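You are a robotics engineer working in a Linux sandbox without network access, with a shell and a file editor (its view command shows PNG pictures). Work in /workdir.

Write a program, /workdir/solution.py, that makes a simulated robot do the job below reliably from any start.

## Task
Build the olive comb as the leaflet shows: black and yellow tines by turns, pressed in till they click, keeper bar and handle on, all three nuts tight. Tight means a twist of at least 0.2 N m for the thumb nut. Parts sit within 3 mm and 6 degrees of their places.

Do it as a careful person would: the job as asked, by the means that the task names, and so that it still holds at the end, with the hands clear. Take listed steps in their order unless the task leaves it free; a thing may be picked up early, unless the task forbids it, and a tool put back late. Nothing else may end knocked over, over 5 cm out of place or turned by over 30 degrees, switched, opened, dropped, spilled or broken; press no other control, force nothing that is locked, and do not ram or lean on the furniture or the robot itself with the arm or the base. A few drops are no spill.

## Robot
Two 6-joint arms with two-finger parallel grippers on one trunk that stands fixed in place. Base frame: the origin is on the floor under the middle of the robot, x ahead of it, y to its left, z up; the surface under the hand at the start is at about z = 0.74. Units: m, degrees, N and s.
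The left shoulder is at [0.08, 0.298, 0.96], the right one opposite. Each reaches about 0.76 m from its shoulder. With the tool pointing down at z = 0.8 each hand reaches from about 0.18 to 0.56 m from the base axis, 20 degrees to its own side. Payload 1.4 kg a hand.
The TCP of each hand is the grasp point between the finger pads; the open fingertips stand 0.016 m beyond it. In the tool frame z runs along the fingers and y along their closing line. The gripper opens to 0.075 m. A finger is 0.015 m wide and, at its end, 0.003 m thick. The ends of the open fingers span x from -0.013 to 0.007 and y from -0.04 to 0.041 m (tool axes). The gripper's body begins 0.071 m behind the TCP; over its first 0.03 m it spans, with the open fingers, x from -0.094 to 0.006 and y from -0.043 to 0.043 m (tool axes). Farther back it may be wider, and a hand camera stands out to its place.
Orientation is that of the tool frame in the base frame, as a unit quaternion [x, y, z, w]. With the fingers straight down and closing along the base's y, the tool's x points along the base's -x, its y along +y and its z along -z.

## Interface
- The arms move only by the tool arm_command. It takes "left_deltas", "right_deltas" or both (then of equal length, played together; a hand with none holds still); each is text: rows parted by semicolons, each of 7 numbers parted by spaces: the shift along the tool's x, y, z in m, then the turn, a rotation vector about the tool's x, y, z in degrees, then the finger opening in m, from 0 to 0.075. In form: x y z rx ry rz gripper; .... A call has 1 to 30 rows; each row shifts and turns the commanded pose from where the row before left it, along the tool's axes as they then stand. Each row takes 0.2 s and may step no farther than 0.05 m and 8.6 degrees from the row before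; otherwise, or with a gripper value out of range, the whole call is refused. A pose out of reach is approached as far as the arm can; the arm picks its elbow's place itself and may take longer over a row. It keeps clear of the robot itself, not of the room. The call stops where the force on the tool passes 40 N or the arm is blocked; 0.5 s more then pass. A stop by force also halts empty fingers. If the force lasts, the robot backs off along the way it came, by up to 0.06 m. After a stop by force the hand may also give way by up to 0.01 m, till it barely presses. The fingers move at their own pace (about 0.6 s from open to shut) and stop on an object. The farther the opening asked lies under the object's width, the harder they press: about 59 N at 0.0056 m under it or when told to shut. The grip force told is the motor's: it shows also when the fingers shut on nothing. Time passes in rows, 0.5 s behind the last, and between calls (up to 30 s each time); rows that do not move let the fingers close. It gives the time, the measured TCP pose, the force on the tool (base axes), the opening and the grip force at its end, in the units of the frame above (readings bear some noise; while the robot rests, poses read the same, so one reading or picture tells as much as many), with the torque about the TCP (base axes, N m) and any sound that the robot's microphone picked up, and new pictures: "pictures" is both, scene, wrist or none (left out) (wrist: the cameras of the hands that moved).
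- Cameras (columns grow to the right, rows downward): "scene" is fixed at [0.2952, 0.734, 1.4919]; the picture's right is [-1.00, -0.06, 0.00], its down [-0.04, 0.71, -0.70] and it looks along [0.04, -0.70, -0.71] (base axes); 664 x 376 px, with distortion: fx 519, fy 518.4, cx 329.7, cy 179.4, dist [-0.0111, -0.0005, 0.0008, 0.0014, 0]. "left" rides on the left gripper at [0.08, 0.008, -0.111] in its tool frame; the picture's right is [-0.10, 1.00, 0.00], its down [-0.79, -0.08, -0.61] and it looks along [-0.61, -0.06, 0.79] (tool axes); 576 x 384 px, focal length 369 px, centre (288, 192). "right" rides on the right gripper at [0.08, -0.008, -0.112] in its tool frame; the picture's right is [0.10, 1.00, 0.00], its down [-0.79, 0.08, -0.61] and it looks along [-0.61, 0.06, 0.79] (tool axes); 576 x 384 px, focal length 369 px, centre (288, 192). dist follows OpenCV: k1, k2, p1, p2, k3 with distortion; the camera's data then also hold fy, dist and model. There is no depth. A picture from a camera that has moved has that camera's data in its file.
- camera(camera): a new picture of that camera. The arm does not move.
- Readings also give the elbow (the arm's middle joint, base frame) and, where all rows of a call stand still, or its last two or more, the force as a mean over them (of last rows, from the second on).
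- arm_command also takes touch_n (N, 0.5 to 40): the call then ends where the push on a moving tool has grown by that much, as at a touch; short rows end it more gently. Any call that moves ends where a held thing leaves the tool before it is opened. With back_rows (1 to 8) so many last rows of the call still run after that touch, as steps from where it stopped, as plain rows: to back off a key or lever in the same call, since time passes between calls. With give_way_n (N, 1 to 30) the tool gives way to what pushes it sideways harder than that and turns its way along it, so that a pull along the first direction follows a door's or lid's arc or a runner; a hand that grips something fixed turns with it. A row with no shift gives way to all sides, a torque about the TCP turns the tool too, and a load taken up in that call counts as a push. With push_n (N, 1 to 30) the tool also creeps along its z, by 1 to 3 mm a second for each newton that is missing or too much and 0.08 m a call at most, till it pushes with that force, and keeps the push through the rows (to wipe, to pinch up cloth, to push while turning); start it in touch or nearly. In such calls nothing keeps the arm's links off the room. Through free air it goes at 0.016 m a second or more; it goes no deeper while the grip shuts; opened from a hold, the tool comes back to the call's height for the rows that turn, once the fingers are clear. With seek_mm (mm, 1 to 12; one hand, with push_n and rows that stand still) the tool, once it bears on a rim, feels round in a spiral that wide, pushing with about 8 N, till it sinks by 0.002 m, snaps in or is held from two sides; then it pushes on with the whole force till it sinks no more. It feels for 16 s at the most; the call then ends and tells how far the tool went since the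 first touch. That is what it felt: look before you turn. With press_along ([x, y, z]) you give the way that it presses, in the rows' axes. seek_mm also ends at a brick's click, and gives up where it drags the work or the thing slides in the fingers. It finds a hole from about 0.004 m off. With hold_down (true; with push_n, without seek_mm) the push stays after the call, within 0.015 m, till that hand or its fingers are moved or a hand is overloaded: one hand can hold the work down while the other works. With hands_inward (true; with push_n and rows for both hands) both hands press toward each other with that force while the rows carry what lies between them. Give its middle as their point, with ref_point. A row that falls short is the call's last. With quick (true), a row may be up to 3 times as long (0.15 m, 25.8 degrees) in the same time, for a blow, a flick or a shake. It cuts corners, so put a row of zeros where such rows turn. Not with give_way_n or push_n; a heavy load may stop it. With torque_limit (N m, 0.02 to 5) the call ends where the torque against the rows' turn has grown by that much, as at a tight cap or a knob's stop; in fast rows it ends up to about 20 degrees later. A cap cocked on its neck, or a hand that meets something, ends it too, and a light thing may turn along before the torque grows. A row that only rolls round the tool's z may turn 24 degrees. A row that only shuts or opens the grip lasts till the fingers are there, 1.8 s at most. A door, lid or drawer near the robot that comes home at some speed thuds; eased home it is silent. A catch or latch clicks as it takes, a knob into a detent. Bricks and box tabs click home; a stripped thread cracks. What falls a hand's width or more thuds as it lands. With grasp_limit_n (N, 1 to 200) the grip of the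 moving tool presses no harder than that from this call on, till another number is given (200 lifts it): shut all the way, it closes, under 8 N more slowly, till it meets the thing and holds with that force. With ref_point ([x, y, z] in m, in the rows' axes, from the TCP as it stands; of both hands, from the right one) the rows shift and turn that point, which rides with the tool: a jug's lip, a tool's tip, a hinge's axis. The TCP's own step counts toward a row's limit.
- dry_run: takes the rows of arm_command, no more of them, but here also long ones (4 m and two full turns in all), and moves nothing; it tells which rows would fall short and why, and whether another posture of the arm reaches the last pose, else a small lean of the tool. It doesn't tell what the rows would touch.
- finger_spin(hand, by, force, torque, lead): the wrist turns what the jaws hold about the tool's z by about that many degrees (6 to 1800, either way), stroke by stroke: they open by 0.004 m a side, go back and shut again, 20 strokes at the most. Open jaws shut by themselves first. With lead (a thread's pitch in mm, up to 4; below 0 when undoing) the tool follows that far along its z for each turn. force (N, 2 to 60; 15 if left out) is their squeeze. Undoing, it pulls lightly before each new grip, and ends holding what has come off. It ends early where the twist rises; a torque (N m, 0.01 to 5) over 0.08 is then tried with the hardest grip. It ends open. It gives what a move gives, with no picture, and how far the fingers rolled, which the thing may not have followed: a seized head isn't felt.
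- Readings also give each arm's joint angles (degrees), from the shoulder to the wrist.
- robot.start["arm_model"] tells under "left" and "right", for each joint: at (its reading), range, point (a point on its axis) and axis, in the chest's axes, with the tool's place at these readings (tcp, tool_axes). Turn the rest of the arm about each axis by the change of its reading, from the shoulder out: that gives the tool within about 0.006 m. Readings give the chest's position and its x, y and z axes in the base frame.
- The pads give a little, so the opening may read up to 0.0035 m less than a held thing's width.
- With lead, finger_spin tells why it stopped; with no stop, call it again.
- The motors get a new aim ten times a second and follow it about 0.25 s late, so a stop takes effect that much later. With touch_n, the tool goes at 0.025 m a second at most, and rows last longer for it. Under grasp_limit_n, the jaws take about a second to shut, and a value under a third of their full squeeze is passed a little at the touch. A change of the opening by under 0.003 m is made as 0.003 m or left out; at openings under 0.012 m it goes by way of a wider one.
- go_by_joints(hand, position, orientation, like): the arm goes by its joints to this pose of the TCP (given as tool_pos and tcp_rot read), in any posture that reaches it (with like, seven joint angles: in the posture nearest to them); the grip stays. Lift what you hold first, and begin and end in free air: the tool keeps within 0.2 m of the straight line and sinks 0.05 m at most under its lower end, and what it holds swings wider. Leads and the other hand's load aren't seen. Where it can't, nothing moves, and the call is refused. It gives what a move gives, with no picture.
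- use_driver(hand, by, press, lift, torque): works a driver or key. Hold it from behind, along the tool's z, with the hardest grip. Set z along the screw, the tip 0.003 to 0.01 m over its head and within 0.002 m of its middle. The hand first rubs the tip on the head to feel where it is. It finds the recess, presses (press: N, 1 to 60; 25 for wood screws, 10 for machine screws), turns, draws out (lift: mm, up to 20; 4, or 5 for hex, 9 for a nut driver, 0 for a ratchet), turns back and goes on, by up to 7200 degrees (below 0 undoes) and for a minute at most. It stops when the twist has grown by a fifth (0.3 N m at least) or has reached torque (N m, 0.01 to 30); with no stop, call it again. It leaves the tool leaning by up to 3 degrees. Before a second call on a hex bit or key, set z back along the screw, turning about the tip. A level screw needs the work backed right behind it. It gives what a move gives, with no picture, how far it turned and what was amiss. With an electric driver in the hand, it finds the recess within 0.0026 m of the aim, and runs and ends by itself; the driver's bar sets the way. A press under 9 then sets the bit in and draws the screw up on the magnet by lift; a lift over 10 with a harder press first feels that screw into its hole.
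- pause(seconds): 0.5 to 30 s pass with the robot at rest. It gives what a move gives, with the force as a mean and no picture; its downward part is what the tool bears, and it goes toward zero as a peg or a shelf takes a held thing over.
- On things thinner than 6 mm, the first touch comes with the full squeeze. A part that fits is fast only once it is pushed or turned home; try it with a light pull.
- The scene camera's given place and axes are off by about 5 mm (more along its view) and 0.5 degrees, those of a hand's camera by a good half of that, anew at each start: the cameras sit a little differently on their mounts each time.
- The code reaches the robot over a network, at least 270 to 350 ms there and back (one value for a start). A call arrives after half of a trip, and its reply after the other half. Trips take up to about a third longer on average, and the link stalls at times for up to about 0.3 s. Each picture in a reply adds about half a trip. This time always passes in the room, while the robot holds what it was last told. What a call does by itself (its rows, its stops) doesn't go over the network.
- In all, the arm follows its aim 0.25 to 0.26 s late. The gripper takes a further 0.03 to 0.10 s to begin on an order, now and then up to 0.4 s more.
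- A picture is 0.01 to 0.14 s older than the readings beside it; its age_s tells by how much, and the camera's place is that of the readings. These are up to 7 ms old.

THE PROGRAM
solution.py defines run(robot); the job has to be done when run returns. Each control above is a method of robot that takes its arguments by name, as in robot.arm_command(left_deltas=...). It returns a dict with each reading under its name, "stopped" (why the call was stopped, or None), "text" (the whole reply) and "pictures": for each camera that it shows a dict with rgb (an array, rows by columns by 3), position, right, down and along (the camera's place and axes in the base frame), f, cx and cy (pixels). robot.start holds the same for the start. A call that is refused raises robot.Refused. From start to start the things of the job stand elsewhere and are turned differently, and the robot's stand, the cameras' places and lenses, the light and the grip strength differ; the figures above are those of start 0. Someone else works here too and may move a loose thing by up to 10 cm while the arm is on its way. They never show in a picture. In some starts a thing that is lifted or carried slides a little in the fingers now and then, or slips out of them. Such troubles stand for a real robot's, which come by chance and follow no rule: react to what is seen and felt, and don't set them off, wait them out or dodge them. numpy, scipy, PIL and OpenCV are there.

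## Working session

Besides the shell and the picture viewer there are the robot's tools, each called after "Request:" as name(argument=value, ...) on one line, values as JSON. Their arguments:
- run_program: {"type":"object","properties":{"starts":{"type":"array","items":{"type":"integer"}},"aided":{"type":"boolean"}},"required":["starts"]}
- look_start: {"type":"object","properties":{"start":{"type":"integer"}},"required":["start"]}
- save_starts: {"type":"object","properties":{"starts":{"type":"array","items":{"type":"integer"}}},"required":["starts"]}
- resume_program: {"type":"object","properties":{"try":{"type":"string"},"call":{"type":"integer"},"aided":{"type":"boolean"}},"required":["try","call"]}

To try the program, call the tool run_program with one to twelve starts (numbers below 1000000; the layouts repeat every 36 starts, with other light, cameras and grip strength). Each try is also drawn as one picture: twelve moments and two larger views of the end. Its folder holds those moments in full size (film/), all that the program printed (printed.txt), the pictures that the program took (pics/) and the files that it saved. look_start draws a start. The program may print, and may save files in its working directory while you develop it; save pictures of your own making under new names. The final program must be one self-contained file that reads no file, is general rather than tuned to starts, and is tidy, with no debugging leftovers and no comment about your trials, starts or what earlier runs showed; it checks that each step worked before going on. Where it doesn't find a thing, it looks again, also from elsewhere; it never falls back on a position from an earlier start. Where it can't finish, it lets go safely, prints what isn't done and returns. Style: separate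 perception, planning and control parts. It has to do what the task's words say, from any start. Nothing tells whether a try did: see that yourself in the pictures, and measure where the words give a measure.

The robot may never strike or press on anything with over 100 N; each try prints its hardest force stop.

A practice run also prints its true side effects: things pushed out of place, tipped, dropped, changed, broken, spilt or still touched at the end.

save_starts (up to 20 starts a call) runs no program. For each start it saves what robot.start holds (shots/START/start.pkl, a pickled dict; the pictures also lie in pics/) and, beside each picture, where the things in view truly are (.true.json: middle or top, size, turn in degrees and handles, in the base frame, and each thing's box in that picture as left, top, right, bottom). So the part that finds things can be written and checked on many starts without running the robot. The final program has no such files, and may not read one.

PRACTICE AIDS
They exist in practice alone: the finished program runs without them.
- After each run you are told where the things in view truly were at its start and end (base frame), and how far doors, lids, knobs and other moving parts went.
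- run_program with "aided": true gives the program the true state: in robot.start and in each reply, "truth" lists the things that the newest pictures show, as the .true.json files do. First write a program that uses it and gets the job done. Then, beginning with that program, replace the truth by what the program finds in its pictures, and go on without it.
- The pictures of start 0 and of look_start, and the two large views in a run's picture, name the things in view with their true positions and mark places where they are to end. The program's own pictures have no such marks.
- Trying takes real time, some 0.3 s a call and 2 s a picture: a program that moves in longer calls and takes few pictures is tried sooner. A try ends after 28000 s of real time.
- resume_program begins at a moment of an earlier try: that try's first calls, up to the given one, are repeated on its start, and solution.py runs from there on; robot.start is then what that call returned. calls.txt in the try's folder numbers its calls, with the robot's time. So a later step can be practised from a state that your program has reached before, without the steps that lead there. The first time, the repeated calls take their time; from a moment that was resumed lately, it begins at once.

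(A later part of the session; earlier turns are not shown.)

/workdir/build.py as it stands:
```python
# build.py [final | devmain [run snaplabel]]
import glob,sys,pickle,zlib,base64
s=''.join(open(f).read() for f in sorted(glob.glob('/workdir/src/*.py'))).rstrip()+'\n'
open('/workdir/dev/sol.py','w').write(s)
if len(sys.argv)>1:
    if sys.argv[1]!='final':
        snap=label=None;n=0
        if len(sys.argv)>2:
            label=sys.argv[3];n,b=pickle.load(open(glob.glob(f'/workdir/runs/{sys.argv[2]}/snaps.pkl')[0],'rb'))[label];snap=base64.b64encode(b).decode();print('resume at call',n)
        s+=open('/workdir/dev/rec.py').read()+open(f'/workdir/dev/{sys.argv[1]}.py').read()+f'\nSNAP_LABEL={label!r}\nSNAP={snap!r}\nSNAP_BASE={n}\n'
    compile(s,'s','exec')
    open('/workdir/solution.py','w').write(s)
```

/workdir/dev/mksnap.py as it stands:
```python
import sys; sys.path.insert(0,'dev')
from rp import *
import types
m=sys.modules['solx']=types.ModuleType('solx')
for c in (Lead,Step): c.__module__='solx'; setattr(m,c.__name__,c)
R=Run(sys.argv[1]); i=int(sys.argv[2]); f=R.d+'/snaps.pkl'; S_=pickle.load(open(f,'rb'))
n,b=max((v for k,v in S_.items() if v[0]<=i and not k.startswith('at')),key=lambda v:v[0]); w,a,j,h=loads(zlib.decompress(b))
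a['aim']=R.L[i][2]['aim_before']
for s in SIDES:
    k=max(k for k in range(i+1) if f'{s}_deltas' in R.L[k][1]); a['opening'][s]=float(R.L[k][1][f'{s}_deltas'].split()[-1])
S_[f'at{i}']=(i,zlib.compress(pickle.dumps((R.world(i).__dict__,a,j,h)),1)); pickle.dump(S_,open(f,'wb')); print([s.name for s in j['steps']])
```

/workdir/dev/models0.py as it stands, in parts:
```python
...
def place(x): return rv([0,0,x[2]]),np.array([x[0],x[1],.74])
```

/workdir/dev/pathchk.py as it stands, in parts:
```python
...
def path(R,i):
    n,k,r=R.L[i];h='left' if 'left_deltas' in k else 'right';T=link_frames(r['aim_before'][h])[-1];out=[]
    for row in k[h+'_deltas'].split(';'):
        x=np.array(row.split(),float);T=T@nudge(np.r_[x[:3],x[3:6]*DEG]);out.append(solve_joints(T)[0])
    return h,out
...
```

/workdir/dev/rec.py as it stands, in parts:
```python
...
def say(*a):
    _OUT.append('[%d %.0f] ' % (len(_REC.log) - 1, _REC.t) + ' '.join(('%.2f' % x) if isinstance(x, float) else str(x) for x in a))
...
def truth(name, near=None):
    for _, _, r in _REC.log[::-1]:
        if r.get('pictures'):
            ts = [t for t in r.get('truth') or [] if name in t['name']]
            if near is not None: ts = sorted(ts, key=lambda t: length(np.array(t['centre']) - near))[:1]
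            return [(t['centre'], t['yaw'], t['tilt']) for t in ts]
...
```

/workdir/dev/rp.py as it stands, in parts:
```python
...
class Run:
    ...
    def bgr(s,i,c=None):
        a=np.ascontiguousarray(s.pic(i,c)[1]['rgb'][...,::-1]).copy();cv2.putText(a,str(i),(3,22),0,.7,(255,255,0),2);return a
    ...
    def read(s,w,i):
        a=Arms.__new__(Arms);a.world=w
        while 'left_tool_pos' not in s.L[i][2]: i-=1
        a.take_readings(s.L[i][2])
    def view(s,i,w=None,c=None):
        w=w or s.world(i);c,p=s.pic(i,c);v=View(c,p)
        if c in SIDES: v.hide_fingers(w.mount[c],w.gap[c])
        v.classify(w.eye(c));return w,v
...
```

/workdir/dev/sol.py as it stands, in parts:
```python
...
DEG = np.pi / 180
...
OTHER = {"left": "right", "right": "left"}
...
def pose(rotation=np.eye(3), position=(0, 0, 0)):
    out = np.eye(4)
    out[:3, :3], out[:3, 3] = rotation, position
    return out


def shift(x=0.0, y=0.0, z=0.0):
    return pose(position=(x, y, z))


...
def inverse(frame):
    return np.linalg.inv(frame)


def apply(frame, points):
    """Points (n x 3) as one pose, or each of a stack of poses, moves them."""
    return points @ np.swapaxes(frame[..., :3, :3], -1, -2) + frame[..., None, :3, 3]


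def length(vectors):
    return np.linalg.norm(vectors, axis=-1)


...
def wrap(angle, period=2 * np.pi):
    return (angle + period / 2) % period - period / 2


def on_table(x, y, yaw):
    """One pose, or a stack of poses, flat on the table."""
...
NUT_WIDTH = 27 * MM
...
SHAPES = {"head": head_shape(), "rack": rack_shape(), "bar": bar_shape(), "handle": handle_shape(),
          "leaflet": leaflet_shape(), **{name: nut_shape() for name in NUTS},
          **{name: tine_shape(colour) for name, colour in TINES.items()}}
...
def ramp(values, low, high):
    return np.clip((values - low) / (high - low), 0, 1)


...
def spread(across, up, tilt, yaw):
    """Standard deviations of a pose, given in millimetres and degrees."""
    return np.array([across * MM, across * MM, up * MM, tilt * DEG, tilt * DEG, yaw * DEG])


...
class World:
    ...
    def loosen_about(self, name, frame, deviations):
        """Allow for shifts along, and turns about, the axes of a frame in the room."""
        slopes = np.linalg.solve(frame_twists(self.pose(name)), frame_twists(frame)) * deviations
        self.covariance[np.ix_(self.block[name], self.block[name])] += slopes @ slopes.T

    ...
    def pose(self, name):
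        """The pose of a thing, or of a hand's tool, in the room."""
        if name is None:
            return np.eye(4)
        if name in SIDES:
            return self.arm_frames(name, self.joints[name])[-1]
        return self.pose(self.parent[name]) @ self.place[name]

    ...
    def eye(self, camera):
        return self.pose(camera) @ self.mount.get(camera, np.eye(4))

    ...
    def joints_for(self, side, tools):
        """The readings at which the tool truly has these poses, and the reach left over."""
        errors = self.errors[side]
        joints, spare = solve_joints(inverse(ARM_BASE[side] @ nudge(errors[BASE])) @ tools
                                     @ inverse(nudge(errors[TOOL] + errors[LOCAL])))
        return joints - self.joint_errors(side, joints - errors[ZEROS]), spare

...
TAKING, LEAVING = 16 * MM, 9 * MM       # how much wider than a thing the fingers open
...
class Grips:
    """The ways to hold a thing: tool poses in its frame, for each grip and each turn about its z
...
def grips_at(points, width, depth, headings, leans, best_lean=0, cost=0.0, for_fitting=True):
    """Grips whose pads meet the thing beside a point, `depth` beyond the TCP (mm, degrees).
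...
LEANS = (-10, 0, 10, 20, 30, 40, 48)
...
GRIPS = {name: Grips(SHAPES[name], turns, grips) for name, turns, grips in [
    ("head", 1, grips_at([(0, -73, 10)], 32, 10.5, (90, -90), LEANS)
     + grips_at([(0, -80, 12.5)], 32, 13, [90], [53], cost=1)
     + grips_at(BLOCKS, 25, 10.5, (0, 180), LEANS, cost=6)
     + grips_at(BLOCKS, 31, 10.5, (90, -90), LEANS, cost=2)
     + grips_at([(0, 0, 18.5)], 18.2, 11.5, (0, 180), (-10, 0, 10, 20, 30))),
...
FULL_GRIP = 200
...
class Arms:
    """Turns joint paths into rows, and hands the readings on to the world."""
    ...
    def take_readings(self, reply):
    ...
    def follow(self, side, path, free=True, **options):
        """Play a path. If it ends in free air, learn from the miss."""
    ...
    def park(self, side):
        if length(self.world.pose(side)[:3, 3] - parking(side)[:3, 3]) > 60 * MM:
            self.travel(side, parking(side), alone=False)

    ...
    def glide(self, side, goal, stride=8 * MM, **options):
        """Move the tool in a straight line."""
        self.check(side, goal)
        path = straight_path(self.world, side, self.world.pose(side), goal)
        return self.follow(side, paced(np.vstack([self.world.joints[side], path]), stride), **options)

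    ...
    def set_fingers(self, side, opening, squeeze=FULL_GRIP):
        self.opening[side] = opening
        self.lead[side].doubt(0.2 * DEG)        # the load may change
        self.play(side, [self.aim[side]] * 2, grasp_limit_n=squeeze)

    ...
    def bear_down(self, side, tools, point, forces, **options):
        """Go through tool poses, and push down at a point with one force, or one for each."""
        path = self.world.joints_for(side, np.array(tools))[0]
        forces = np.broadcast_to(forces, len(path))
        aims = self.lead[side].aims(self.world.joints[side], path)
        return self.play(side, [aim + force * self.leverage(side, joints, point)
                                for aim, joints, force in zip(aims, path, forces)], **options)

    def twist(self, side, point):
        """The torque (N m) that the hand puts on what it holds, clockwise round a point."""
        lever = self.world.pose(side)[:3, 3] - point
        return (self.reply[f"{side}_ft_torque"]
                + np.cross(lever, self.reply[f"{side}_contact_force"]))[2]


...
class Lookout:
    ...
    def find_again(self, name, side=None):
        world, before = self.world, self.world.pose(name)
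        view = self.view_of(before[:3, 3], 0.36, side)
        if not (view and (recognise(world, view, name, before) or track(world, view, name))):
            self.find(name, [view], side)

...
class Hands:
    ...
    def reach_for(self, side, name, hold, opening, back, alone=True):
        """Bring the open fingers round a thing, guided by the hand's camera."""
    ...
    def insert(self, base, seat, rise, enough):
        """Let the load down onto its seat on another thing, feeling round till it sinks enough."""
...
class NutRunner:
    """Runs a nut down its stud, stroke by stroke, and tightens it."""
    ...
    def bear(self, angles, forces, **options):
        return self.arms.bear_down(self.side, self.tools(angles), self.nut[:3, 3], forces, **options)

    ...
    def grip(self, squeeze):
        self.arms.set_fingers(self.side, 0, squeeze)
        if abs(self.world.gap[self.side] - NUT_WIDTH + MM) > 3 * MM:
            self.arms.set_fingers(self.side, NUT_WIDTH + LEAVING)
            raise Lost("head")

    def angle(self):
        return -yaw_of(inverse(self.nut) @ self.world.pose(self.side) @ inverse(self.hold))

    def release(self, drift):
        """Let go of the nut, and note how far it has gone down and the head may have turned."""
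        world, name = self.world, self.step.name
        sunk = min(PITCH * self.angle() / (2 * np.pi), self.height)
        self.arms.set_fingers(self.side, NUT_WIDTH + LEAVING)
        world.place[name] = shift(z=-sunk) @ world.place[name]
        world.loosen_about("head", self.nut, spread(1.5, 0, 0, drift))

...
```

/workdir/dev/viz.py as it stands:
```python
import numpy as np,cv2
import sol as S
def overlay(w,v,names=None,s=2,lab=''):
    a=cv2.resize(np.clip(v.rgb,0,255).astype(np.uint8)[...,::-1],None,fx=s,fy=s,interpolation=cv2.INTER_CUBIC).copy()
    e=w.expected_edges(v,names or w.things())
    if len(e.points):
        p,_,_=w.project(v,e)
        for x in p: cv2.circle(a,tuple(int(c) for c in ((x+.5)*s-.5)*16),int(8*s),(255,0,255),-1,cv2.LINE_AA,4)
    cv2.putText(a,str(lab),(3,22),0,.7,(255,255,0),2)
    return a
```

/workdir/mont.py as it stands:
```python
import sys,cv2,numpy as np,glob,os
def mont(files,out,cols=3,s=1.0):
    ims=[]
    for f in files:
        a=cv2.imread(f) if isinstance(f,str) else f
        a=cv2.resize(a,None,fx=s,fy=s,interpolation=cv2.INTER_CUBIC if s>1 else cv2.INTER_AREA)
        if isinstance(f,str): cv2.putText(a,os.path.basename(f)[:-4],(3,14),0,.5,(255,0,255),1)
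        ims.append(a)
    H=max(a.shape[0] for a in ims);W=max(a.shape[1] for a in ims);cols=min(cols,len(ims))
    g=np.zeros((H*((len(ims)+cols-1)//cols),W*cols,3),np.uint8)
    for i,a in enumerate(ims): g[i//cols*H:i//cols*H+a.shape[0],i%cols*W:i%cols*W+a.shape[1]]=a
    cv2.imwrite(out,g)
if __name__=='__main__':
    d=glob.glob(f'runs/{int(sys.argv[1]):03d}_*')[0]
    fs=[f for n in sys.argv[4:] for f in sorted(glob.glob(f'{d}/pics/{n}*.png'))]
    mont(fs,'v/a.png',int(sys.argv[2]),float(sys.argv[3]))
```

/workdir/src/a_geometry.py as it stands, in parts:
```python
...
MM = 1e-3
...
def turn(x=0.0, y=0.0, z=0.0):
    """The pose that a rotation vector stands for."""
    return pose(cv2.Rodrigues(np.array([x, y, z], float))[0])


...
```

```bash
cd /workdir && export OMP_NUM_THREADS=1 && cat > dev/wr2.py <<'EOF'
import sys; sys.path.insert(0,'dev')
from rp import *
import re
for d in sorted(glob.glob(f'/workdir/runs/{sys.argv[1]}*')):
    R=Run(os.path.basename(d)); lines=open(d+'/out.txt').read().split('\n')
    marks=[(int(l[1:].split()[0]),l.split('SNAP ')[1].strip()) for l in lines if 'SNAP' in l and 'trouble' not in l]+[(10**6,'')]
    for (a,nut),(b,_) in zip(marks,marks[1:]):
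        if not nut.startswith('nut'): continue
        ev=[]; start=None
        for l in lines:
            if not l.startswith('['): continue
            i=int(l[1:].split()[0])
            if a<=i<=b:
                if '> insert' in l and start is None: start=i; seat=[float(x) for x in l.split('(')[1].split()[:2]]
                if '< wring' in l: ev.append((i,'W%.2f'%float(l.split()[-1])))
                if 'torque grew' in l: ev.append((i,'SNUG'))
                if '> let_go' in l and start: ev.append((i,'go'))
        if start is None: continue
        for i in R.P:
            if start<=i<=b:
                T=R.L[i][2].get('truth') or []; H=[t for t in T if t['name']=='comb head']
                if not H: continue
                H=H[0]; F=on_table(*H['centre'][:2],H['yaw']*DEG)@shift(y=.035); p=(F@shift(*seat))[:3,3]
                N=[t for t in T if 'nut' in t['name'] and length(t['centre'][:2]-p[:2])<.015]
                if N: ev.append((i,'%d/%d'%((N[0]['yaw']-H['yaw'])%360,round(N[0]['centre'][2]*1000)%100)))
        print(d.split('start')[1],nut,seat,' '.join(e[1] for e in sorted(ev)))
EOF
python dev/wr2.py 023
```

```text
38 nut 2 [0.143, 0.0] 348/10 go 348/95 348/95 348/95 234/93 120/92 7/91 255/89 SNUG 355/89 W0.26 314/89 314/89 314/89 W0.36 275/89 W0.39 246/89
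38 nut 1 [-0.143, 0.0] 28/56 28/7 go 28/95 28/95 28/95 271/93 153/92 36/91 281/89 SNUG 27/89 W0.47 4/89 W0.50 354/89 W0.51 354/89
38 nut 3 [0.0, -0.062] go SNUG W0.59 W0.58 W0.31 W0.36
44 nut 3 [0.143, 0.0] 80/60 81/9 go 81/95 81/95 81/95 326/93 214/92 100/91 346/89 SNUG 88/89 W0.43 60/89 W0.58 53/89 W0.59 51/89
44 nut 2 [-0.143, 0.0] 38/8 go 38/95 38/95 38/95 282/93 165/92 51/91 297/89 SNUG 35/89 W0.51 6/89 W0.57 5/89 W0.59 3/89
54 nut 2 [0.143, 0.0] 225/59 226/6 226/4 226/4 226/7 226/58 225/4 go 226/95 226/95 226/95 111/93 359/92 247/91 134/89 SNUG 234/89 W0.35 192/89 192/89 192/89 192/89 192/89 W0.38 154/89 W0.53 127/89
54 nut 3 [-0.143, 0.0] 224/60 224/7 go 224/95 224/95 224/95 108/93 353/92 237/91 121/89 SNUG 223/89 W0.55 196/89 W0.58 195/89 W0.52 194/89
54 nut 1 [0.0, -0.062] go go SNUG W0.56 W0.24 W0.25 W0.33Traceback (most recent call last):
  File "/workdir/dev/wr2.py", line 6, in <module>
    marks=[(int(l[1:].split()[0]),l.split('SNAP ')[1].strip()) for l in lines if 'SNAP' in l and 'trouble' not in l]+[(10**6,'')]
            ~~~^^^^^^^^^^^^^^^^^^
ValueError: invalid literal for int() with base 10: 'main(job,'
```

```bash
cd /workdir && grep "AT" runs/024*/out.txt | cut -c1-150 | head -50; echo; grep "AT" runs/025*/out.txt | cut -c1-150 | head -60
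```

```text
[2 1143] AT -13 72 -57 [-12.9  71.9 -57.8 -47.6  -1.8  -3.1] [6.1, -0.6, -0.7]
[4 1145] AT -13 70 -54 [-13.2  70.  -54.2 -48.9  -1.6  -3.1] [11.6, -2.9, -2.5]
[6 1148] AT -13 68 -51 [-12.9  68.  -51.2 -49.5  -1.6  -3.2] [0.4, -0.2, -1.1]
[8 1150] AT -13 66 -48 [-13.2  65.5 -47.1 -51.2  -1.7  -3.1] [9.8, -2.3, -0.1]
[10 1153] AT -13 64 -44 [-12.6  63.9 -43.5 -52.9  -1.8  -3.3] [5.3, -2.4, -0.5]
[12 1155] AT -13 61 -39 [-12.9  60.9 -38.7 -54.9  -1.6  -3.2] [12.9, -2.7, -1.7]
[14 1157] AT -13 58 -34 [-13.   58.2 -34.3 -56.6  -1.7  -3.2] [5.1, -1.2, -1.1]
[16 1160] AT -13 61 -39 [-12.9  60.3 -38.2 -55.1  -1.7  -3.2] [-4.5, 1.4, 0.2]
[18 1162] AT -13 64 -44 [-13.   63.9 -43.5 -53.1  -1.6  -3.2] [-18.2, 3.2, 0.0]
[20 1164] AT -13 66 -48 [-12.9  66.2 -48.7 -50.1  -1.8  -3.2] [-6.8, 2.7, 0.8]
[22 1167] AT -13 68 -51 [-12.9  68.4 -52.  -49.   -1.8  -3.3] [-17.5, 3.8, 0.3]
[24 1169] AT -13 70 -54 [-13.   69.8 -53.4 -49.2  -1.7  -3.2] [-16.5, 3.9, 0.0]
[26 1172] AT -13 72 -57 [-12.6  73.1 -59.1 -46.5  -1.6  -3.2] [-5.1, 2.8, -0.3]
[28 1174] AT -13 74 -60 [-13.4  73.9 -59.9 -47.3  -1.6  -3.2] [5.6, -1.2, 1.5]
[30 1176] AT -13 68 -60 [-13.2  66.4 -57.6 -42.   -1.7  -3.3] [14.5, -4.6, 0.2]
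[32 1179] AT -13 60 -60 [-13.   60.6 -60.8 -31.9  -1.7  -3. ] [2.9, -1.7, 0.2]
[34 1181] AT -13 50 -60 [-13.   51.  -61.4 -21.8  -1.7  -3. ] [-4.3, 0.8, -3.3]
[36 1184] AT -13 50 -50 [-13.2  48.4 -47.7 -34.3  -1.8  -3.5] [7.4, -2.6, 2.2]
[38 1186] AT -13 50 -40 [-13.   49.6 -39.  -43.1  -1.8  -3.1] [-3.4, 0.4, -0.9]
[40 1188] AT -13 50 -30 [-12.9  50.1 -28.9 -53.7  -1.8  -3.3] [7.4, -1.6, 0.4]
[42 1191] AT -13 50 -20 [-13.1  49.6 -20.5 -62.   -1.6  -3. ] [4.6, -0.6, 0.0]

[6 986] AT open hand -0 nut 27 head 128.00 tw 0.00 [-4.5, -1.6, -0.4] gap 36.0 z 0.7
[9 990] AT 10/0 hand -0 nut 27 head 128.00 tw 0.06 [-0.1, -1.2, 9.5] gap 26.2 z 1.0
[11 991] AT 10/8 hand 6 nut 21 head 128.00 tw 0.46 [-5.7, -1.1, 10.1] gap 26.2 z 0.9
[13 993] AT 10/16 hand 14 nut 14 head 127.00 tw 0.36 [2.9, -0.9, 10.3] gap 26.2 z 1.3
[15 995] AT 10/24 hand 21 nut 8 head 127.00 tw 0.46 [1.2, -1.3, 10.4] gap 26.2 z 1.3
[17 997] AT 10/32 hand 29 nut 5 head 127.00 tw 0.52 [7.4, -0.3, 9.9] gap 26.2 z 1.4
[19 999] AT 10/40 hand 37 nut 4 head 127.00 tw 0.44 [-3.0, -1.3, 9.6] gap 25.8 z 0.4
[21 1000] AT 10/48 hand 44 nut 1 head 127.00 tw 0.52 [2.9, -0.6, 9.8] gap 25.8 z 0.3
[23 1002] AT eased hand 41 nut 2 head 129.00 tw -0.19 [-12.6, -1.4, -0.3] gap 25.8 z 3.0
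[25 1005] AT released hand 41 nut 2 head 129.00 tw -0.04 [0.0, 0.2, 0.1] gap 35.8 z 3.1
[31 1016] AT open hand -0 nut 2 head 129.00 tw 0.00 [3.3, -0.1, -0.5] gap 35.8 z -1.2
[34 1019] AT 0/0 hand -0 nut 2 head 129.00 tw 0.04 [3.4, 0.3, -0.3] gap 25.9 z -1.1
[36 1021] AT 0/8 hand 5 nut 0 head 126.00 tw 0.44 [1.0, -0.8, -1.1] gap 25.9 z -0.9
[38 1023] AT 0/16 hand 12 nut 0 head 125.00 tw 0.53 [-2.0, -1.1, 0.3] gap 26.0 z -0.9
[40 1025] AT 0/24 hand 21 nut 0 head 124.00 tw 0.40 [-0.2, -0.8, 0.3] gap 25.8 z -0.9
[42 1027] AT 0/32 hand 28 nut 358 head 123.00 tw 0.63 [0.3, 0.2, 0.5] gap 25.9 z -0.6
[44 1028] AT 0/40 hand 36 nut 355 head 122.00 tw 0.62 [-3.9, -1.2, -0.4] gap 26.1 z -1.1
[46 1030] AT 0/48 hand 44 nut 354 head 122.00 tw 0.57 [-0.1, -0.9, -0.3] gap 26.2 z -1.2
[48 1032] AT eased hand 41 nut 354 head 125.00 tw -0.10 [0.5, 0.1, 0.1] gap 26.2 z -0.6
[50 1034] AT released hand 41 nut 354 head 125.00 tw -0.06 [1.6, -1.0, -1.4] gap 36.2 z -0.5
```

```bash
cd /workdir && export OMP_NUM_THREADS=1 && sed -n '/^\[21[4-9] /p' runs/023_start38/out.txt | cut -c1-140; cat > dev/x9.py <<'EOF'
def main(job, rec, label):
    w, a = job.world, job.arms
    step = job.steps[0]
    r = NutRunner(job.hands, step)
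    def note(lab):
        tw = Arms.twist.__closure__[0].cell_contents(a, r.side, r.nut[:3, 3]); F = a.reply[r.side + '_contact_force']
        a.view(r.side); n = truth('nut', r.nut[:3, 3])[0]; h = truth('head')[0]; b = truth('bar')
        say('AT', lab, 'h%.0f' % (r.angle() / DEG), 'n%d' % ((n[1] - h[1]) % 360), '%.3f' % n[0][2], n[2], 'H%d' % h[1], 'tw %.2f' % tw, b and (b[0][0][2], b[0][2]))
    def aim():
        for _ in range(4):
            try: return r.aim()
            except Lost as l: job.lookout.find_again(l.name)
    for force, angles in ((10, (8, 16, 24, 32, 44)), (10, (8, 20, 32, 44)), (10, (8, 20, 32, 44, 36, 30, 20, 8, -6, -20, -40, -60, -80, -60, -40, -20, 0, 20, 40))):
        aim(); note('open'); r.grip(FULL_GRIP)
        for x in angles:
            r.bear(np.array([x, x]) * DEG, force); note('%d/%d' % (force, x))
        r.bear([r.angle() - 4 * DEG * np.sign(x)] * 3, np.linspace(force, 0, 3)); r.release(4)
    aim(); note('open')
EOF
python - <<'EOF'
import sys; sys.path.insert(0,'dev')
from rp import *
R=Run('023_start38'); print([i for i in R.P if 210<i<225])
EOF
```

```text
[215 554]   TEXT stopped in row 5 (left hand): the torque grew by the amount asked; the commanded pose is now the measured one 
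[216 555] > wring
[217 559]     travel l [355. -61. 856.] lean 0 miss [-2.3 -1.7 -1.1] bias [ 0.2 -0.3  0.3 -0.2  0.  -0.2] [0.5 0.9 0.  0.8 0.6 0.5] F [8.5, 
[218 559]   track left head True 391/405 [-0.9 -3.7 -0. ] [ 0.  -0.  -1.7] arm [-1.4  0.9 -0.7]
[219 562]     travel l [362. -57. 801.] lean 0 miss [-0.4 -0.5  1.4] bias [ 0.3 -0.  -0.  -0.1  0.1 -0.4] [0.5 1.  0.  0.8 0.6 0.5] F [7.6, 
[218]
```

```bash
cd /workdir && export OMP_NUM_THREADS=1 && python dev/mksnap.py 023_start38 218 && python build.py x9 023_start38 at218
```

```text
['nut 2', 'nut 1', 'handle', 'nut 3']
resume at call 218
```

Request:
resume_program(try="023_start38", call=218, aided=true)

```text
start 38: the program ran to its end; ended at 788 s after 125 calls; force stops 0; side effects: none; picture: runs/028_start38/film.png
truly, at the start (base frame, m): comb head middle [0.483, -0.196, 0.767], turned -165.0 degrees; keeper bar middle [0.329, -0.482, 0.746], turned -82.0 degrees; comb handle middle [0.478, -0.445, 0.753], turned 27.0 degrees; long tine middle [0.576, 0.188, 0.794], turned -103.0 degrees; long tine middle [0.568, 0.153, 0.794], turned -103.0 degrees; long tine middle [0.56, 0.118, 0.794], turned -103.0 degrees; long tine middle [0.552, 0.082, 0.794], turned -103.0 degrees; long tine middle [0.544, 0.047, 0.794], turned -103.0 degrees; long tine middle [0.536, 0.012, 0.794], turned -103.0 degrees; short tine middle [0.525, 0.181, 0.783], turned -103.0 degrees; short tine middle [0.517, 0.146, 0.783], turned -103.0 degrees; short tine middle [0.509, 0.111, 0.783], turned -103.0 degrees; short tine middle [0.501, 0.076, 0.783], turned -103.0 degrees; short tine middle [0.493, 0.041, 0.783], turned -103.0 degrees; thumb nut middle [0.624, -0.399, 0.748], turned 77.0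 degrees; tine board middle [0.532, 0.105, 0.748], turned -103.0 degrees
truly, at the end (base frame, m): comb head middle [0.48, -0.153, 0.767], turned 125.0 degrees; keeper bar middle [0.452, -0.171, 0.774], turned -55.0 degrees; comb handle middle [0.478, -0.445, 0.753], turned 27.0 degrees; long tine middle [0.576, 0.188, 0.794], turned -103.0 degrees; long tine middle [0.568, 0.153, 0.794], turned -103.0 degrees; long tine middle [0.56, 0.118, 0.794], turned -103.0 degrees; long tine middle [0.552, 0.082, 0.794], turned -103.0 degrees; long tine middle [0.544, 0.047, 0.794], turned -103.0 degrees; long tine middle [0.536, 0.012, 0.794], turned -103.0 degrees; short tine middle [0.525, 0.181, 0.783], turned -103.0 degrees; short tine middle [0.517, 0.146, 0.783], turned -103.0 degrees; short tine middle [0.509, 0.111, 0.783], turned -103.0 degrees; short tine middle [0.501, 0.076, 0.783], turned -103.0 degrees; short tine middle [0.493, 0.041, 0.783], turned -103.0 degrees; thumb nut middle [0.37, -0.055, 0.789], turned 53.0 degrees; thumb nut middle [0.501, -0.61, 0.748], turned 87.0 degrees
```

```bash
cd /workdir && grep "AT\|TEXT\|TROUBLE\|Trace" runs/028*/out.txt | cut -d' ' -f3-
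```

```text
AT open h0 n355 0.789 0 H123 tw -0.00 (0.774, 0)
AT 10/8 h7 n348 0.789 0 H123 tw 0.20 (0.774, 0)
AT 10/16 h15 n340 0.789 0 H123 tw 0.16 (0.774, 0)
AT 10/24 h23 n333 0.789 0 H123 tw 0.16 (0.774, 0)
AT 10/32 h31 n325 0.789 0 H123 tw 0.15 (0.774, 0)
AT 10/44 h42 n313 0.789 0 H123 tw 0.24 (0.774, 0)
AT open h0 n314 0.789 0 H125 tw 0.01 (0.774, 0)
AT 10/8 h5 n314 0.789 0 H123 tw 0.50 (0.774, 0)
AT 10/20 h18 n305 0.789 0 H123 tw 0.29 (0.774, 0)
AT 10/32 h30 n293 0.789 0 H123 tw 0.34 (0.774, 0)
AT 10/44 h41 n283 0.789 0 H122 tw 0.35 (0.774, 0)
AT open h0 n283 0.789 0 H125 tw 0.01 (0.774, 0)
AT 10/8 h6 n280 0.789 0 H123 tw 0.33 (0.774, 0)
AT 10/20 h17 n270 0.789 0 H122 tw 0.41 (0.774, 0)
AT 10/32 h29 n259 0.789 0 H122 tw 0.49 (0.774, 0)
AT 10/44 h41 n257 0.789 0 H122 tw 0.37 (0.774, 0)
AT 10/36 h38 n257 0.789 0 H125 tw -0.26 (0.774, 0)
AT 10/30 h33 n261 0.789 0 H126 tw -0.41 (0.774, 0)
AT 10/20 h22 n271 0.789 0 H126 tw -0.40 (0.774, 0)
AT 10/8 h10 n283 0.789 0 H126 tw -0.36 (0.774, 0)
AT 10/-6 h-4 n298 0.789 0 H126 tw -0.27 (0.774, 0)
AT 10/-20 h-19 n312 0.789 0 H126 tw -0.23 (0.774, 0)
AT 10/-40 h-39 n332 0.789 0 H126 tw -0.15 (0.774, 0)
AT 10/-60 h-59 n352 0.789 0 H126 tw -0.16 (0.774, 0)
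  TEXT  left hand out of reach, approached as far as the arm can: row 1 (row 1: joint 6 at its end (1 is at the shoulder); short by 0.002 m and 6.0 degrees)
AT 10/-80 h-60 n353 0.789 0 H126 tw -0.12 (0.774, 0)
AT 10/-60 h-60 n354 0.789 0 H126 tw -0.10 (0.774, 0)
AT 10/-40 h-43 n338 0.789 0 H126 tw 0.29 (0.774, 0)
AT 10/-20 h-24 n326 0.789 0 H123 tw 0.56 (0.774, 0)
AT 10/0 h-4 n321 0.789 0 H123 tw 0.34 (0.774, 0)
AT 10/20 h17 n307 0.789 0 H123 tw 0.30 (0.774, 0)
AT 10/40 h36 n287 0.789 0 H123 tw 0.35 (0.774, 0)
AT open h-0 n288 0.789 0 H125 tw -0.03 (0.774, 0)
```

```bash
cd /workdir && export OMP_NUM_THREADS=1 && cat > dev/x9.py <<'EOF'
def main(job, rec, label):
    w, a = job.world, job.arms
    step = job.steps[0]
    r = NutRunner(job.hands, step)
    def note(lab):
        tw = Arms.twist.__closure__[0].cell_contents(a, r.side, r.nut[:3, 3]); F = a.reply[r.side + '_contact_force']; T = a.reply[r.side + '_ft_torque']
        a.view(r.side); n = truth('nut', r.nut[:3, 3])[0]; h = truth('head')[0]
        say('AT', lab, 'h%.0f' % (r.angle() / DEG), 'n%d' % wrap(28 - n[1] + h[1], 360), 'H%d' % h[1], 'tw %.2f' % tw, T[:2])
    def aim():
        for _ in range(4):
            try: return r.aim()
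            except Lost as l: job.lookout.find_again(l.name)
    for tq in (0.3, 0.45):
        aim(); note('open')
        rep = a.robot.finger_spin(hand=r.side, by=90, force=30, torque=tq, lead=1)
        a.take_readings(rep); a.aim[r.side] = w.joints[r.side]; a.opening[r.side] = w.gap[r.side]
        note('spun'); w.loosen_about("head", r.nut, spread(1.5, 0, 0, 4))
    for force, angles in ((0, (8, 20, 32, 44, 36, 30, 24, 16, 8, 0, -10, 0, 8, 16, 24, 32, 44, 56)),):
        aim(); note('open'); r.grip(FULL_GRIP)
        for x in angles:
            r.bear(np.array([x, x]) * DEG, force); note('%d/%d' % (force, x))
        r.bear([r.angle() - 4 * DEG * np.sign(x)] * 3, np.linspace(force, 0, 3)); r.release(4)
    aim(); note('open')
EOF
python dev/mksnap.py 023_start38 375 && python build.py x9 023_start38 at375
```

```text
['nut 1', 'handle', 'nut 3']
resume at call 375
```

Request:
resume_program(try="023_start38", call=375, aided=true)

```text
start 38: the program ran to its end; ended at 1127 s after 76 calls; force stops 0; side effects: none; picture: runs/029_start38/film.png
truly, at the start (base frame, m): comb head middle [0.483, -0.196, 0.767], turned -165.0 degrees; keeper bar middle [0.329, -0.482, 0.746], turned -82.0 degrees; comb handle middle [0.478, -0.445, 0.753], turned 27.0 degrees; long tine middle [0.576, 0.188, 0.794], turned -103.0 degrees; long tine middle [0.568, 0.153, 0.794], turned -103.0 degrees; long tine middle [0.56, 0.118, 0.794], turned -103.0 degrees; long tine middle [0.552, 0.082, 0.794], turned -103.0 degrees; long tine middle [0.544, 0.047, 0.794], turned -103.0 degrees; long tine middle [0.536, 0.012, 0.794], turned -103.0 degrees; short tine middle [0.525, 0.181, 0.783], turned -103.0 degrees; short tine middle [0.517, 0.146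, 0.783], turned -103.0 degrees; short tine middle [0.509, 0.111, 0.783], turned -103.0 degrees; short tine middle [0.501, 0.076, 0.783], turned -103.0 degrees; short tine middle [0.493, 0.041, 0.783], turned -103.0 degrees; thumb nut middle [0.624, -0.399, 0.748], turned 77.0 degrees; tine board middle [0.532, 0.105, 0.748], turned -103.0 degrees
truly, at the end (base frame, m): comb head middle [0.477, -0.146, 0.767], turned 126.0 degrees; keeper bar middle [0.45, -0.165, 0.774], turned -54.0 degrees; comb handle middle [0.478, -0.445, 0.753], turned 27.0 degrees; long tine middle [0.576, 0.188, 0.794], turned -103.0 degrees; long tine middle [0.568, 0.153, 0.794], turned -103.0 degrees; long tine middle [0.56, 0.118, 0.794], turned -103.0 degrees; long tine middle [0.552, 0.082, 0.794], turned -103.0 degrees; long tine middle [0.544, 0.047, 0.794], turned -103.0 degrees; long tine middle [0.536, 0.012, 0.794], turned -103.0 degrees; short tine middle [0.525, 0.181, 0.783], turned -103.0 degrees; short tine middle [0.517, 0.146, 0.783], turned -103.0 degrees; short tine middle [0.509, 0.111, 0.783], turned -103.0 degrees; short tine middle [0.501, 0.076, 0.783], turned -103.0 degrees; short tine middle [0.493, 0.041, 0.783], turned -103.0 degrees; thumb nut middle [0.366, -0.05, 0.789], turned 12.0 degrees; thumb nut middle [0.533, -0.282, 0.789], turned 119.0 degrees
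```

```bash
cd /workdir && grep -A8 "Trace" runs/029*/out.txt; grep "AT\|TEXT\|TROUBLE" runs/029*/out.txt | cut -d' ' -f3-
```

```text
AT open h-0 n1 H128 tw -0.04 [-0.02, -0.02]
  TEXT the twist at the wrist rose to the torque asked for fingers rolled: 14.0|strokes: 2
AT spun h43 n9 H127 tw 0.00 [0.01, 0.01]
AT open h0 n9 H127 tw -0.00 [0.03, -0.03]
  TEXT the twist at the wrist rose to the torque asked for fingers rolled: 11.0|strokes: 2
AT spun h35 n18 H129 tw 0.02 [0.02, 0.0]
AT open h-0 n18 H129 tw 0.01 [0.04, -0.02]
AT 0/8 h6 n19 H126 tw 0.36 [0.02, -0.06]
AT 0/20 h17 n23 H126 tw 0.51 [0.03, 0.07]
AT 0/32 h28 n31 H125 tw 0.75 [0.22, 0.21]
AT 0/44 h40 n34 H124 tw 0.55 [0.1, 0.03]
AT 0/36 h37 n34 H127 tw -0.13 [-0.17, 0.11]
AT 0/30 h33 n34 H129 tw -0.39 [-0.16, -0.17]
AT 0/24 h27 n33 H129 tw -0.35 [-0.17, 0.01]
AT 0/16 h19 n33 H130 tw -0.46 [0.0, 0.01]
AT 0/8 h12 n25 H130 tw -0.54 [-0.14, -0.06]
AT 0/0 h3 n16 H130 tw -0.37 [-0.12, 0.03]
AT 0/-10 h-8 n5 H130 tw -0.20 [-0.09, -0.08]
AT 0/0 h-2 n8 H127 tw 0.44 [0.09, -0.17]
AT 0/8 h6 n15 H127 tw 0.38 [0.15, 0.12]
AT 0/16 h13 n20 H126 tw 0.42 [0.19, 0.2]
AT 0/24 h20 n26 H125 tw 0.72 [0.05, 0.02]
AT 0/32 h28 n31 H124 tw 0.63 [0.11, 0.1]
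AT 0/44 h40 n34 H123 tw 0.69 [0.22, 0.16]
AT 0/56 h53 n35 H123 tw 0.44 [0.16, 0.18]
AT open h0 n35 H126 tw 0.02 [0.0, 0.06]
```

```bash
cd /workdir && export OMP_NUM_THREADS=1 && python - <<'EOF'
import sys; sys.path.insert(0,'dev')
from rp import *
R=Run('027_start38'); ids=sorted(R.P); print(ids[:14], ids[-4:])
out=[]
for i in [ids[3],ids[4],ids[5],ids[-2]]:
    w,v=R.view(i); im=R.bgr(i); c=v.camera; p=R.L[i][2]['pictures'][c]
    best=None
    for x in (.143,-.143):
        q=apply(inverse(w.eye(c))@w.pose('head'),np.array([[x,0,.04]]))[0]
        if q[2]>0:
            u=np.array([p['cx'],p['cy']])+p['f']*q[:2]/q[2]
            if 0<u[0]<576 and 0<u[1]<384 and (best is None or q[2]<best[0]): best=(q[2],u)
    u=best[1]; crop=cv2.getRectSubPix(im,(100,100),(float(u[0]),float(u[1])))
    out.append(cv2.resize(crop,(400,400),interpolation=cv2.INTER_CUBIC))
cv2.imwrite('v/a.png',np.hstack(out))
EOF
```

```text
[0, 2, 4, 10, 12, 18, 20, 23, 26, 28, 47, 65, 84, 103] [181, 183, 187, 190]
```

View /workdir/v/a.png

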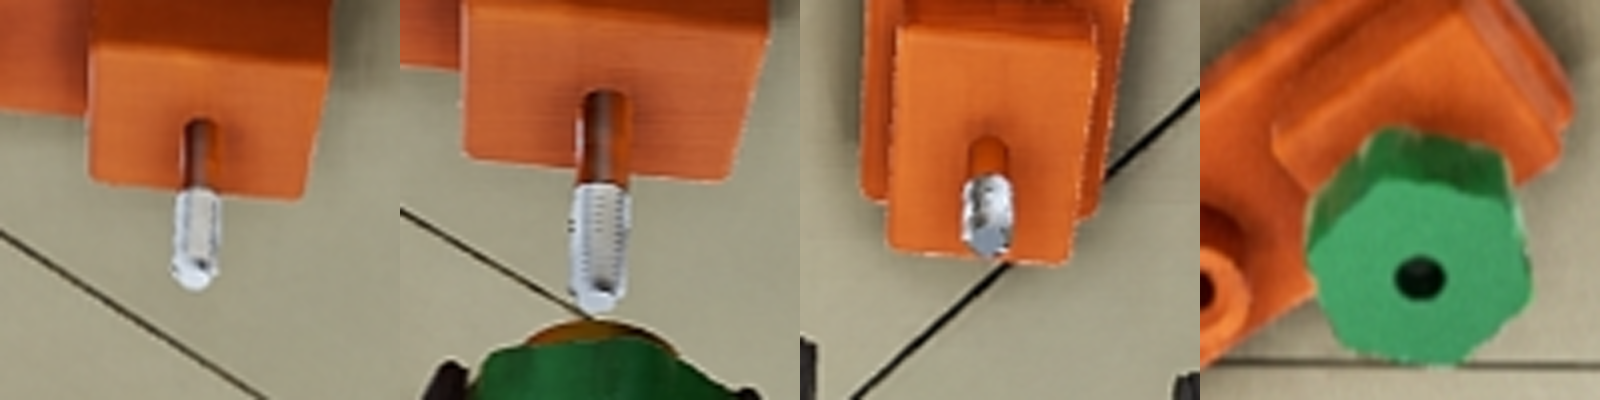

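```bash
cd /workdir && export OMP_NUM_THREADS=1 && cat > dev/x9.py <<'EOF'
def main(job, rec, label):
    w, a = job.world, job.arms
    step = job.steps[0]
    r = NutRunner(job.hands, step)
    def note(lab):
        tw = Arms.twist.__closure__[0].cell_contents(a, r.side, r.nut[:3, 3]); T = a.reply[r.side + '_ft_torque']; g = w.gap[r.side] / MM
        a.view(r.side); n = truth('nut', r.nut[:3, 3])[0]; h = truth('head')[0]
        say('AT', lab, 'h%.0f' % (r.angle() / DEG), 'n%d' % wrap(28 - n[1] + h[1], 360), 'H%d' % h[1], 'tw %.2f' % tw, T[:2], '%.1f' % g)
    def aim():
        for _ in range(4):
            try: return r.aim()
            except Lost as l: job.lookout.find_again(l.name)
    def wring(lab, force=10, tilt=(0, 0), dz=0, wob=0, span=45):
        aim()
        if dz: r.hold = shift(z=dz * MM) @ r.hold; a.glide(r.side, r.tools([0])[0])
        r.grip(FULL_GRIP)
        angles = np.arange(-10, span + 16, 5 if not wob else 2.5).clip(0, span) * DEG; k = np.arange(len(angles)); up = ramp(k, -1, 2)
        mid = r.nut @ shift(z=10 * MM)
        tools = np.array([mid @ turn(x=u * (tilt[0] + wob * np.cos(.7 * i)) * DEG, y=u * (tilt[1] + wob * np.sin(.7 * i)) * DEG) @ inverse(mid) @ t for i, u, t in zip(k, up, r.tools(angles))])
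        a.bear_down(r.side, tools, r.nut[:3, 3], force * up); note(lab)
        r.bear([r.angle() - 4 * DEG] * 3, np.linspace(force, 0, 3)); r.release(4)
    wring('plain'); wring('plain')
    wring('wobble', wob=4)
    for t in ((5, 0), (-5, 0), (0, 5), (0, -5)): wring('tilt%s' % (t,), tilt=t)
    wring('pull', force=-4); wring('push', force=25); wring('deep', dz=-3); wring('long', span=90); wring('plain')
EOF
python build.py x9 023_start38 at375; grep -n "^def turn" -A6 src/a_geometry.py
```

```text
resume at call 375
56:def turn(x=0.0, y=0.0, z=0.0):
57-    """The pose that a rotation vector stands for."""
58-    return pose(cv2.Rodrigues(np.array([x, y, z], float))[0])
59-
60-
61-def nudge(six):
62-    """The pose of a shift and a rotation vector."""
```

Request:
resume_program(try="023_start38", call=375, aided=true)

```text
start 38: the program ran to its end; ended at 1208 s after 112 calls; force stops 0; side effects: none; picture: runs/030_start38/film.png
truly, at the start (base frame, m): comb head middle [0.483, -0.196, 0.767], turned -165.0 degrees; keeper bar middle [0.329, -0.482, 0.746], turned -82.0 degrees; comb handle middle [0.478, -0.445, 0.753], turned 27.0 degrees; long tine middle [0.576, 0.188, 0.794], turned -103.0 degrees; long tine middle [0.568, 0.153, 0.794], turned -103.0 degrees; long tine middle [0.56, 0.118, 0.794], turned -103.0 degrees; long tine middle [0.552, 0.082, 0.794], turned -103.0 degrees; long tine middle [0.544, 0.047, 0.794], turned -103.0 degrees; long tine middle [0.536, 0.012, 0.794], turned -103.0 degrees; short tine middle [0.525, 0.181, 0.783], turned -103.0 degrees; short tine middle [0.517, 0.146, 0.783], turned -103.0 degrees; short tine middle [0.509, 0.111, 0.783], turned -103.0 degrees; short tine middle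 [0.501, 0.076, 0.783], turned -103.0 degrees; short tine middle [0.493, 0.041, 0.783], turned -103.0 degrees; thumb nut middle [0.624, -0.399, 0.748], turned 77.0 degrees; tine board middle [0.532, 0.105, 0.748], turned -103.0 degrees
truly, at the end (base frame, m): comb head middle [0.466, -0.154, 0.767], turned 121.0 degrees; keeper bar middle [0.437, -0.17, 0.774], turned -59.0 degrees; comb handle middle [0.478, -0.445, 0.753], turned 27.0 degrees; long tine middle [0.576, 0.188, 0.794], turned -103.0 degrees; long tine middle [0.568, 0.153, 0.794], turned -103.0 degrees; long tine middle [0.56, 0.118, 0.794], turned -103.0 degrees; long tine middle [0.552, 0.082, 0.794], turned -103.0 degrees; long tine middle [0.544, 0.047, 0.794], turned -103.0 degrees; long tine middle [0.536, 0.012, 0.794], turned -103.0 degrees; short tine middle [0.525, 0.181, 0.783], turned -103.0 degrees; short tine middle [0.517, 0.146, 0.783], turned -103.0 degrees; short tine middle [0.509, 0.111, 0.783], turned -103.0 degrees; short tine middle [0.501, 0.076, 0.783], turned -103.0 degrees; short tine middle [0.493, 0.041, 0.783], turned -103.0 degrees; thumb nut middle [0.363, -0.048, 0.789], turned 7.0 degrees; thumb nut middle [0.51, -0.294, 0.789], turned 96.0 degrees
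```

```bash
cd /workdir && grep -A8 "Trace" runs/030*/out.txt; grep "AT\|TEXT\|TROUBLE" runs/030*/out.txt | cut -d' ' -f3-
```

```text
AT plain h41 n24 H126 tw 0.50 [0.15, 0.29] 25.8
AT plain h41 n33 H125 tw 0.45 [0.16, 0.24] 26.2
AT wobble h44 n35 H124 tw 0.19 [0.63, 0.53] 26.2
AT tilt(5, 0) h41 n35 H122 tw 0.53 [0.29, 0.39] 26.3
AT tilt(-5, 0) h42 n36 H122 tw 0.48 [-0.04, 0.01] 26.2
AT tilt(0, 5) h42 n47 H121 tw 0.61 [0.44, 0.49] 26.7
AT tilt(0, -5) h40 n48 H122 tw 0.61 [-0.28, -0.24] 26.0
AT pull h42 n49 H119 tw 0.47 [0.01, 0.05] 25.7
AT push h42 n50 H121 tw 0.46 [0.21, 0.22] 25.9
AT deep h41 n51 H120 tw 0.56 [0.34, -0.16] 25.9
AT long h86 n52 H119 tw 0.44 [0.34, -0.34] 25.9
AT plain h41 n53 H118 tw 0.49 [0.41, -0.11] 25.9
```

```bash
cd /workdir && export OMP_NUM_THREADS=1 && cat > dev/x9.py <<'EOF'
def main(job, rec, label):
    w, a = job.world, job.arms
    step = job.steps[0]
    r = NutRunner(job.hands, step)
    def note(lab):
        tw = Arms.twist.__closure__[0].cell_contents(a, r.side, r.nut[:3, 3]); T = a.reply[r.side + '_ft_torque']; g = w.gap[r.side] / MM
        a.view(r.side); n = truth('nut', r.nut[:3, 3])[0]; h = truth('head')[0]
        say('AT', lab, 'h%.0f' % (r.angle() / DEG), 'n%d' % wrap(28 - n[1] + h[1], 360), 'H%d/%d' % h[1:], 'tw %.2f' % tw, '%.1f' % g)
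        return wrap(28 - n[1] + h[1], 360)
    def aim():
        for _ in range(4):
            try: return r.aim()
            except Lost as l: job.lookout.find_again(l.name)
    def wring(lab, force=10, tilt=(0, 0), pace=5, span=45, start=0):
        aim()
        if start: a.follow(r.side, w.joints_for(r.side, r.tools(np.linspace(0, start, 6) * DEG))[0])
        r.grip(FULL_GRIP)
        angles = (start + np.sign(span) * np.arange(-2 * pace, abs(span) + 3 * pace + 1, pace).clip(0, abs(span))) * DEG; k = np.arange(len(angles)); up = ramp(k, -1, 2)
        tools = np.array([t @ shift(z=9.5 * MM) @ turn(x=u * tilt[0] * DEG, y=u * tilt[1] * DEG) @ shift(z=-9.5 * MM) for i, u, t in zip(k, up, r.tools(angles))])
        a.bear_down(r.side, tools, r.nut[:3, 3], force * up, quick=pace > 8); n = note(lab)
        r.bear([r.angle() - 4 * DEG * np.sign(span)] * 3, np.linspace(force, 0, 3)); r.release(4); w.place[step.name] = step.seat
        return n
    def undo():
        for _ in range(3):
            if wring('  undo', pace=24, span=-48, start=50) < 15: break
    wring('fast', pace=24, span=96); wring('fast', pace=24, span=96); undo()
    for t in ((7, 0), (-7, 0), (0, 7), (0, -7)):
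        wring('tilt%s' % (t,), tilt=t, span=90, pace=7.5); undo()
EOF
python build.py x9 023_start38 at375
```

```text
resume at call 375
```

Request:
resume_program(try="023_start38", call=375, aided=true)

```text
start 38: the program ran to its end; ended at 1384 s after 166 calls; force stops 0; side effects: none; picture: runs/031_start38/film.png
truly, at the start (base frame, m): comb head middle [0.483, -0.196, 0.767], turned -165.0 degrees; keeper bar middle [0.329, -0.482, 0.746], turned -82.0 degrees; comb handle middle [0.478, -0.445, 0.753], turned 27.0 degrees; long tine middle [0.576, 0.188, 0.794], turned -103.0 degrees; long tine middle [0.568, 0.153, 0.794], turned -103.0 degrees; long tine middle [0.56, 0.118, 0.794], turned -103.0 degrees; long tine middle [0.552, 0.082, 0.794], turned -103.0 degrees; long tine middle [0.544, 0.047, 0.794], turned -103.0 degrees; long tine middle [0.536, 0.012, 0.794], turned -103.0 degrees; short tine middle [0.525, 0.181, 0.783], turned -103.0 degrees; short tine middle [0.517, 0.146, 0.783], turned -103.0 degrees; short tine middle [0.509, 0.111, 0.783], turned -103.0 degrees; short tine middle [0.501, 0.076, 0.783], turned -103.0 degrees; short tine middle [0.493, 0.041, 0.783], turned -103.0 degrees; thumb nut middle [0.624, -0.399, 0.748], turned 77.0 degrees; tine board middle [0.532, 0.105, 0.748], turned -103.0 degrees
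truly, at the end (base frame, m): comb head middle [0.457, -0.15, 0.767], turned 131.0 degrees; keeper bar middle [0.432, -0.172, 0.774], turned -49.0 degrees; comb handle middle [0.478, -0.445, 0.753], turned 27.0 degrees; long tine middle [0.576, 0.188, 0.794], turned -103.0 degrees; long tine middle [0.568, 0.153, 0.794], turned -103.0 degrees; long tine middle [0.56, 0.118, 0.794], turned -103.0 degrees; long tine middle [0.552, 0.082, 0.794], turned -103.0 degrees; long tine middle [0.544, 0.047, 0.794], turned -103.0 degrees; long tine middle [0.536, 0.012, 0.794], turned -103.0 degrees; short tine middle [0.525, 0.181, 0.783], turned -103.0 degrees; short tine middle [0.517, 0.146, 0.783], turned -103.0 degrees; short tine middle [0.509, 0.111, 0.783], turned -103.0 degrees; short tine middle [0.501, 0.076, 0.783], turned -103.0 degrees; short tine middle [0.493, 0.041, 0.783], turned -103.0 degrees; thumb nut middle [0.337, -0.065, 0.789], turned 18.0 degrees; thumb nut middle [0.526, -0.28, 0.789], turned 164.0 degrees
```

```bash
cd /workdir && grep -A8 "Trace" runs/031*/out.txt; grep "AT\|TEXT\|TROUBLE" runs/031*/out.txt | cut -d' ' -f3-
```

```text
AT fast h94 n35 H125/0 tw 0.35 26.0
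AT fast h93 n39 H123/0 tw 0.51 26.3
AT   undo h3 n-4 H128/0 tw -0.14 26.0
AT tilt(7, 0) h89 n43 H123/0 tw 0.39 26.9
AT   undo h5 n29 H126/0 tw -0.51 26.1
AT   undo h3 n-14 H126/0 tw -0.08 26.2
AT tilt(-7, 0) h87 n34 H124/5 tw 0.48 26.2
AT   undo h3 n-9 H129/0 tw -0.10 26.0
AT tilt(0, 7) h87 n34 H126/0 tw 0.51 26.2
AT   undo h3 n-6 H130/0 tw -0.13 25.9
AT tilt(0, -7) h86 n34 H126/0 tw 0.54 26.3
AT   undo h3 n-8 H131/0 tw -0.13 26.0
```

```bash
cd /workdir && export OMP_NUM_THREADS=1 && python - <<'EOF'
s=open('dev/x9.py').read()
s=s[:s.index("    wring('fast', pace=24, span=96); wring")]
s+='''    GRIPS["end"] = Grips(SHAPES["bar"], 2, grips_at([(108, 0, 34)], 41, 11.5, (0, 180), (-30, -20, *LEANS)))
    for _ in range(3): wring('bar')
    undo()
    aim(); a.set_fingers(OTHER[r.side], 0, 20)
    for _ in range(3): wring('gripped')
    undo(); a.set_fingers(OTHER[r.side], 41 * MM)
    a.park(OTHER[r.side])
    r.aim = lambda: job.hands.reach_for(r.side, step.name, r.hold, NUT_WIDTH + LEAVING, 55 * MM, alone=False)
    for _ in range(2): wring('alone', force=28)
'''
open('dev/x9.py','w').write(s)
EOF
python build.py x9 023_start38 at375
```

```text
resume at call 375
```

Request:
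resume_program(try="023_start38", call=375, aided=true)

```text
start 38: the program ran to its end; ended at 1333 s after 167 calls; force stops 0; side effects: none; picture: runs/032_start38/film.png
truly, at the start (base frame, m): comb head middle [0.483, -0.196, 0.767], turned -165.0 degrees; keeper bar middle [0.329, -0.482, 0.746], turned -82.0 degrees; comb handle middle [0.478, -0.445, 0.753], turned 27.0 degrees; long tine middle [0.576, 0.188, 0.794], turned -103.0 degrees; long tine middle [0.568, 0.153, 0.794], turned -103.0 degrees; long tine middle [0.56, 0.118, 0.794], turned -103.0 degrees; long tine middle [0.552, 0.082, 0.794], turned -103.0 degrees; long tine middle [0.544, 0.047, 0.794], turned -103.0 degrees; long tine middle [0.536, 0.012, 0.794], turned -103.0 degrees; short tine middle [0.525, 0.181, 0.783], turned -103.0 degrees; short tine middle [0.517, 0.146, 0.783], turned -103.0 degrees; short tine middle [0.509, 0.111, 0.783], turned -103.0 degrees; short tine middle [0.501, 0.076, 0.783], turned -103.0 degrees; short tine middle [0.493, 0.041, 0.783], turned -103.0 degrees; thumb nut middle [0.624, -0.399, 0.748], turned 77.0 degrees; tine board middle [0.532, 0.105, 0.748], turned -103.0 degrees
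truly, at the end (base frame, m): comb head middle [0.526, -0.129, 0.767], turned 111.0 degrees; keeper bar middle [0.494, -0.14, 0.774], turned -69.0 degrees; comb handle middle [0.478, -0.445, 0.753], turned 27.0 degrees; long tine middle [0.576, 0.188, 0.794], turned -103.0 degrees; long tine middle [0.568, 0.153, 0.794], turned -103.0 degrees; long tine middle [0.56, 0.118, 0.794], turned -103.0 degrees; long tine middle [0.552, 0.083, 0.794], turned -103.0 degrees; long tine middle [0.544, 0.047, 0.794], turned -103.0 degrees; long tine middle [0.536, 0.012, 0.794], turned -103.0 degrees; short tine middle [0.525, 0.181, 0.783], turned -103.0 degrees; short tine middle [0.517, 0.146, 0.783], turned -103.0 degrees; short tine middle [0.509, 0.111, 0.783], turned -103.0 degrees; short tine middle [0.501, 0.076, 0.783], turned -103.0 degrees; short tine middle [0.493, 0.041, 0.783], turned -103.0 degrees; thumb nut middle [0.444, -0.007, 0.789], turned -3.0 degrees; thumb nut middle [0.544, -0.274, 0.789], turned 114.0 degrees
```

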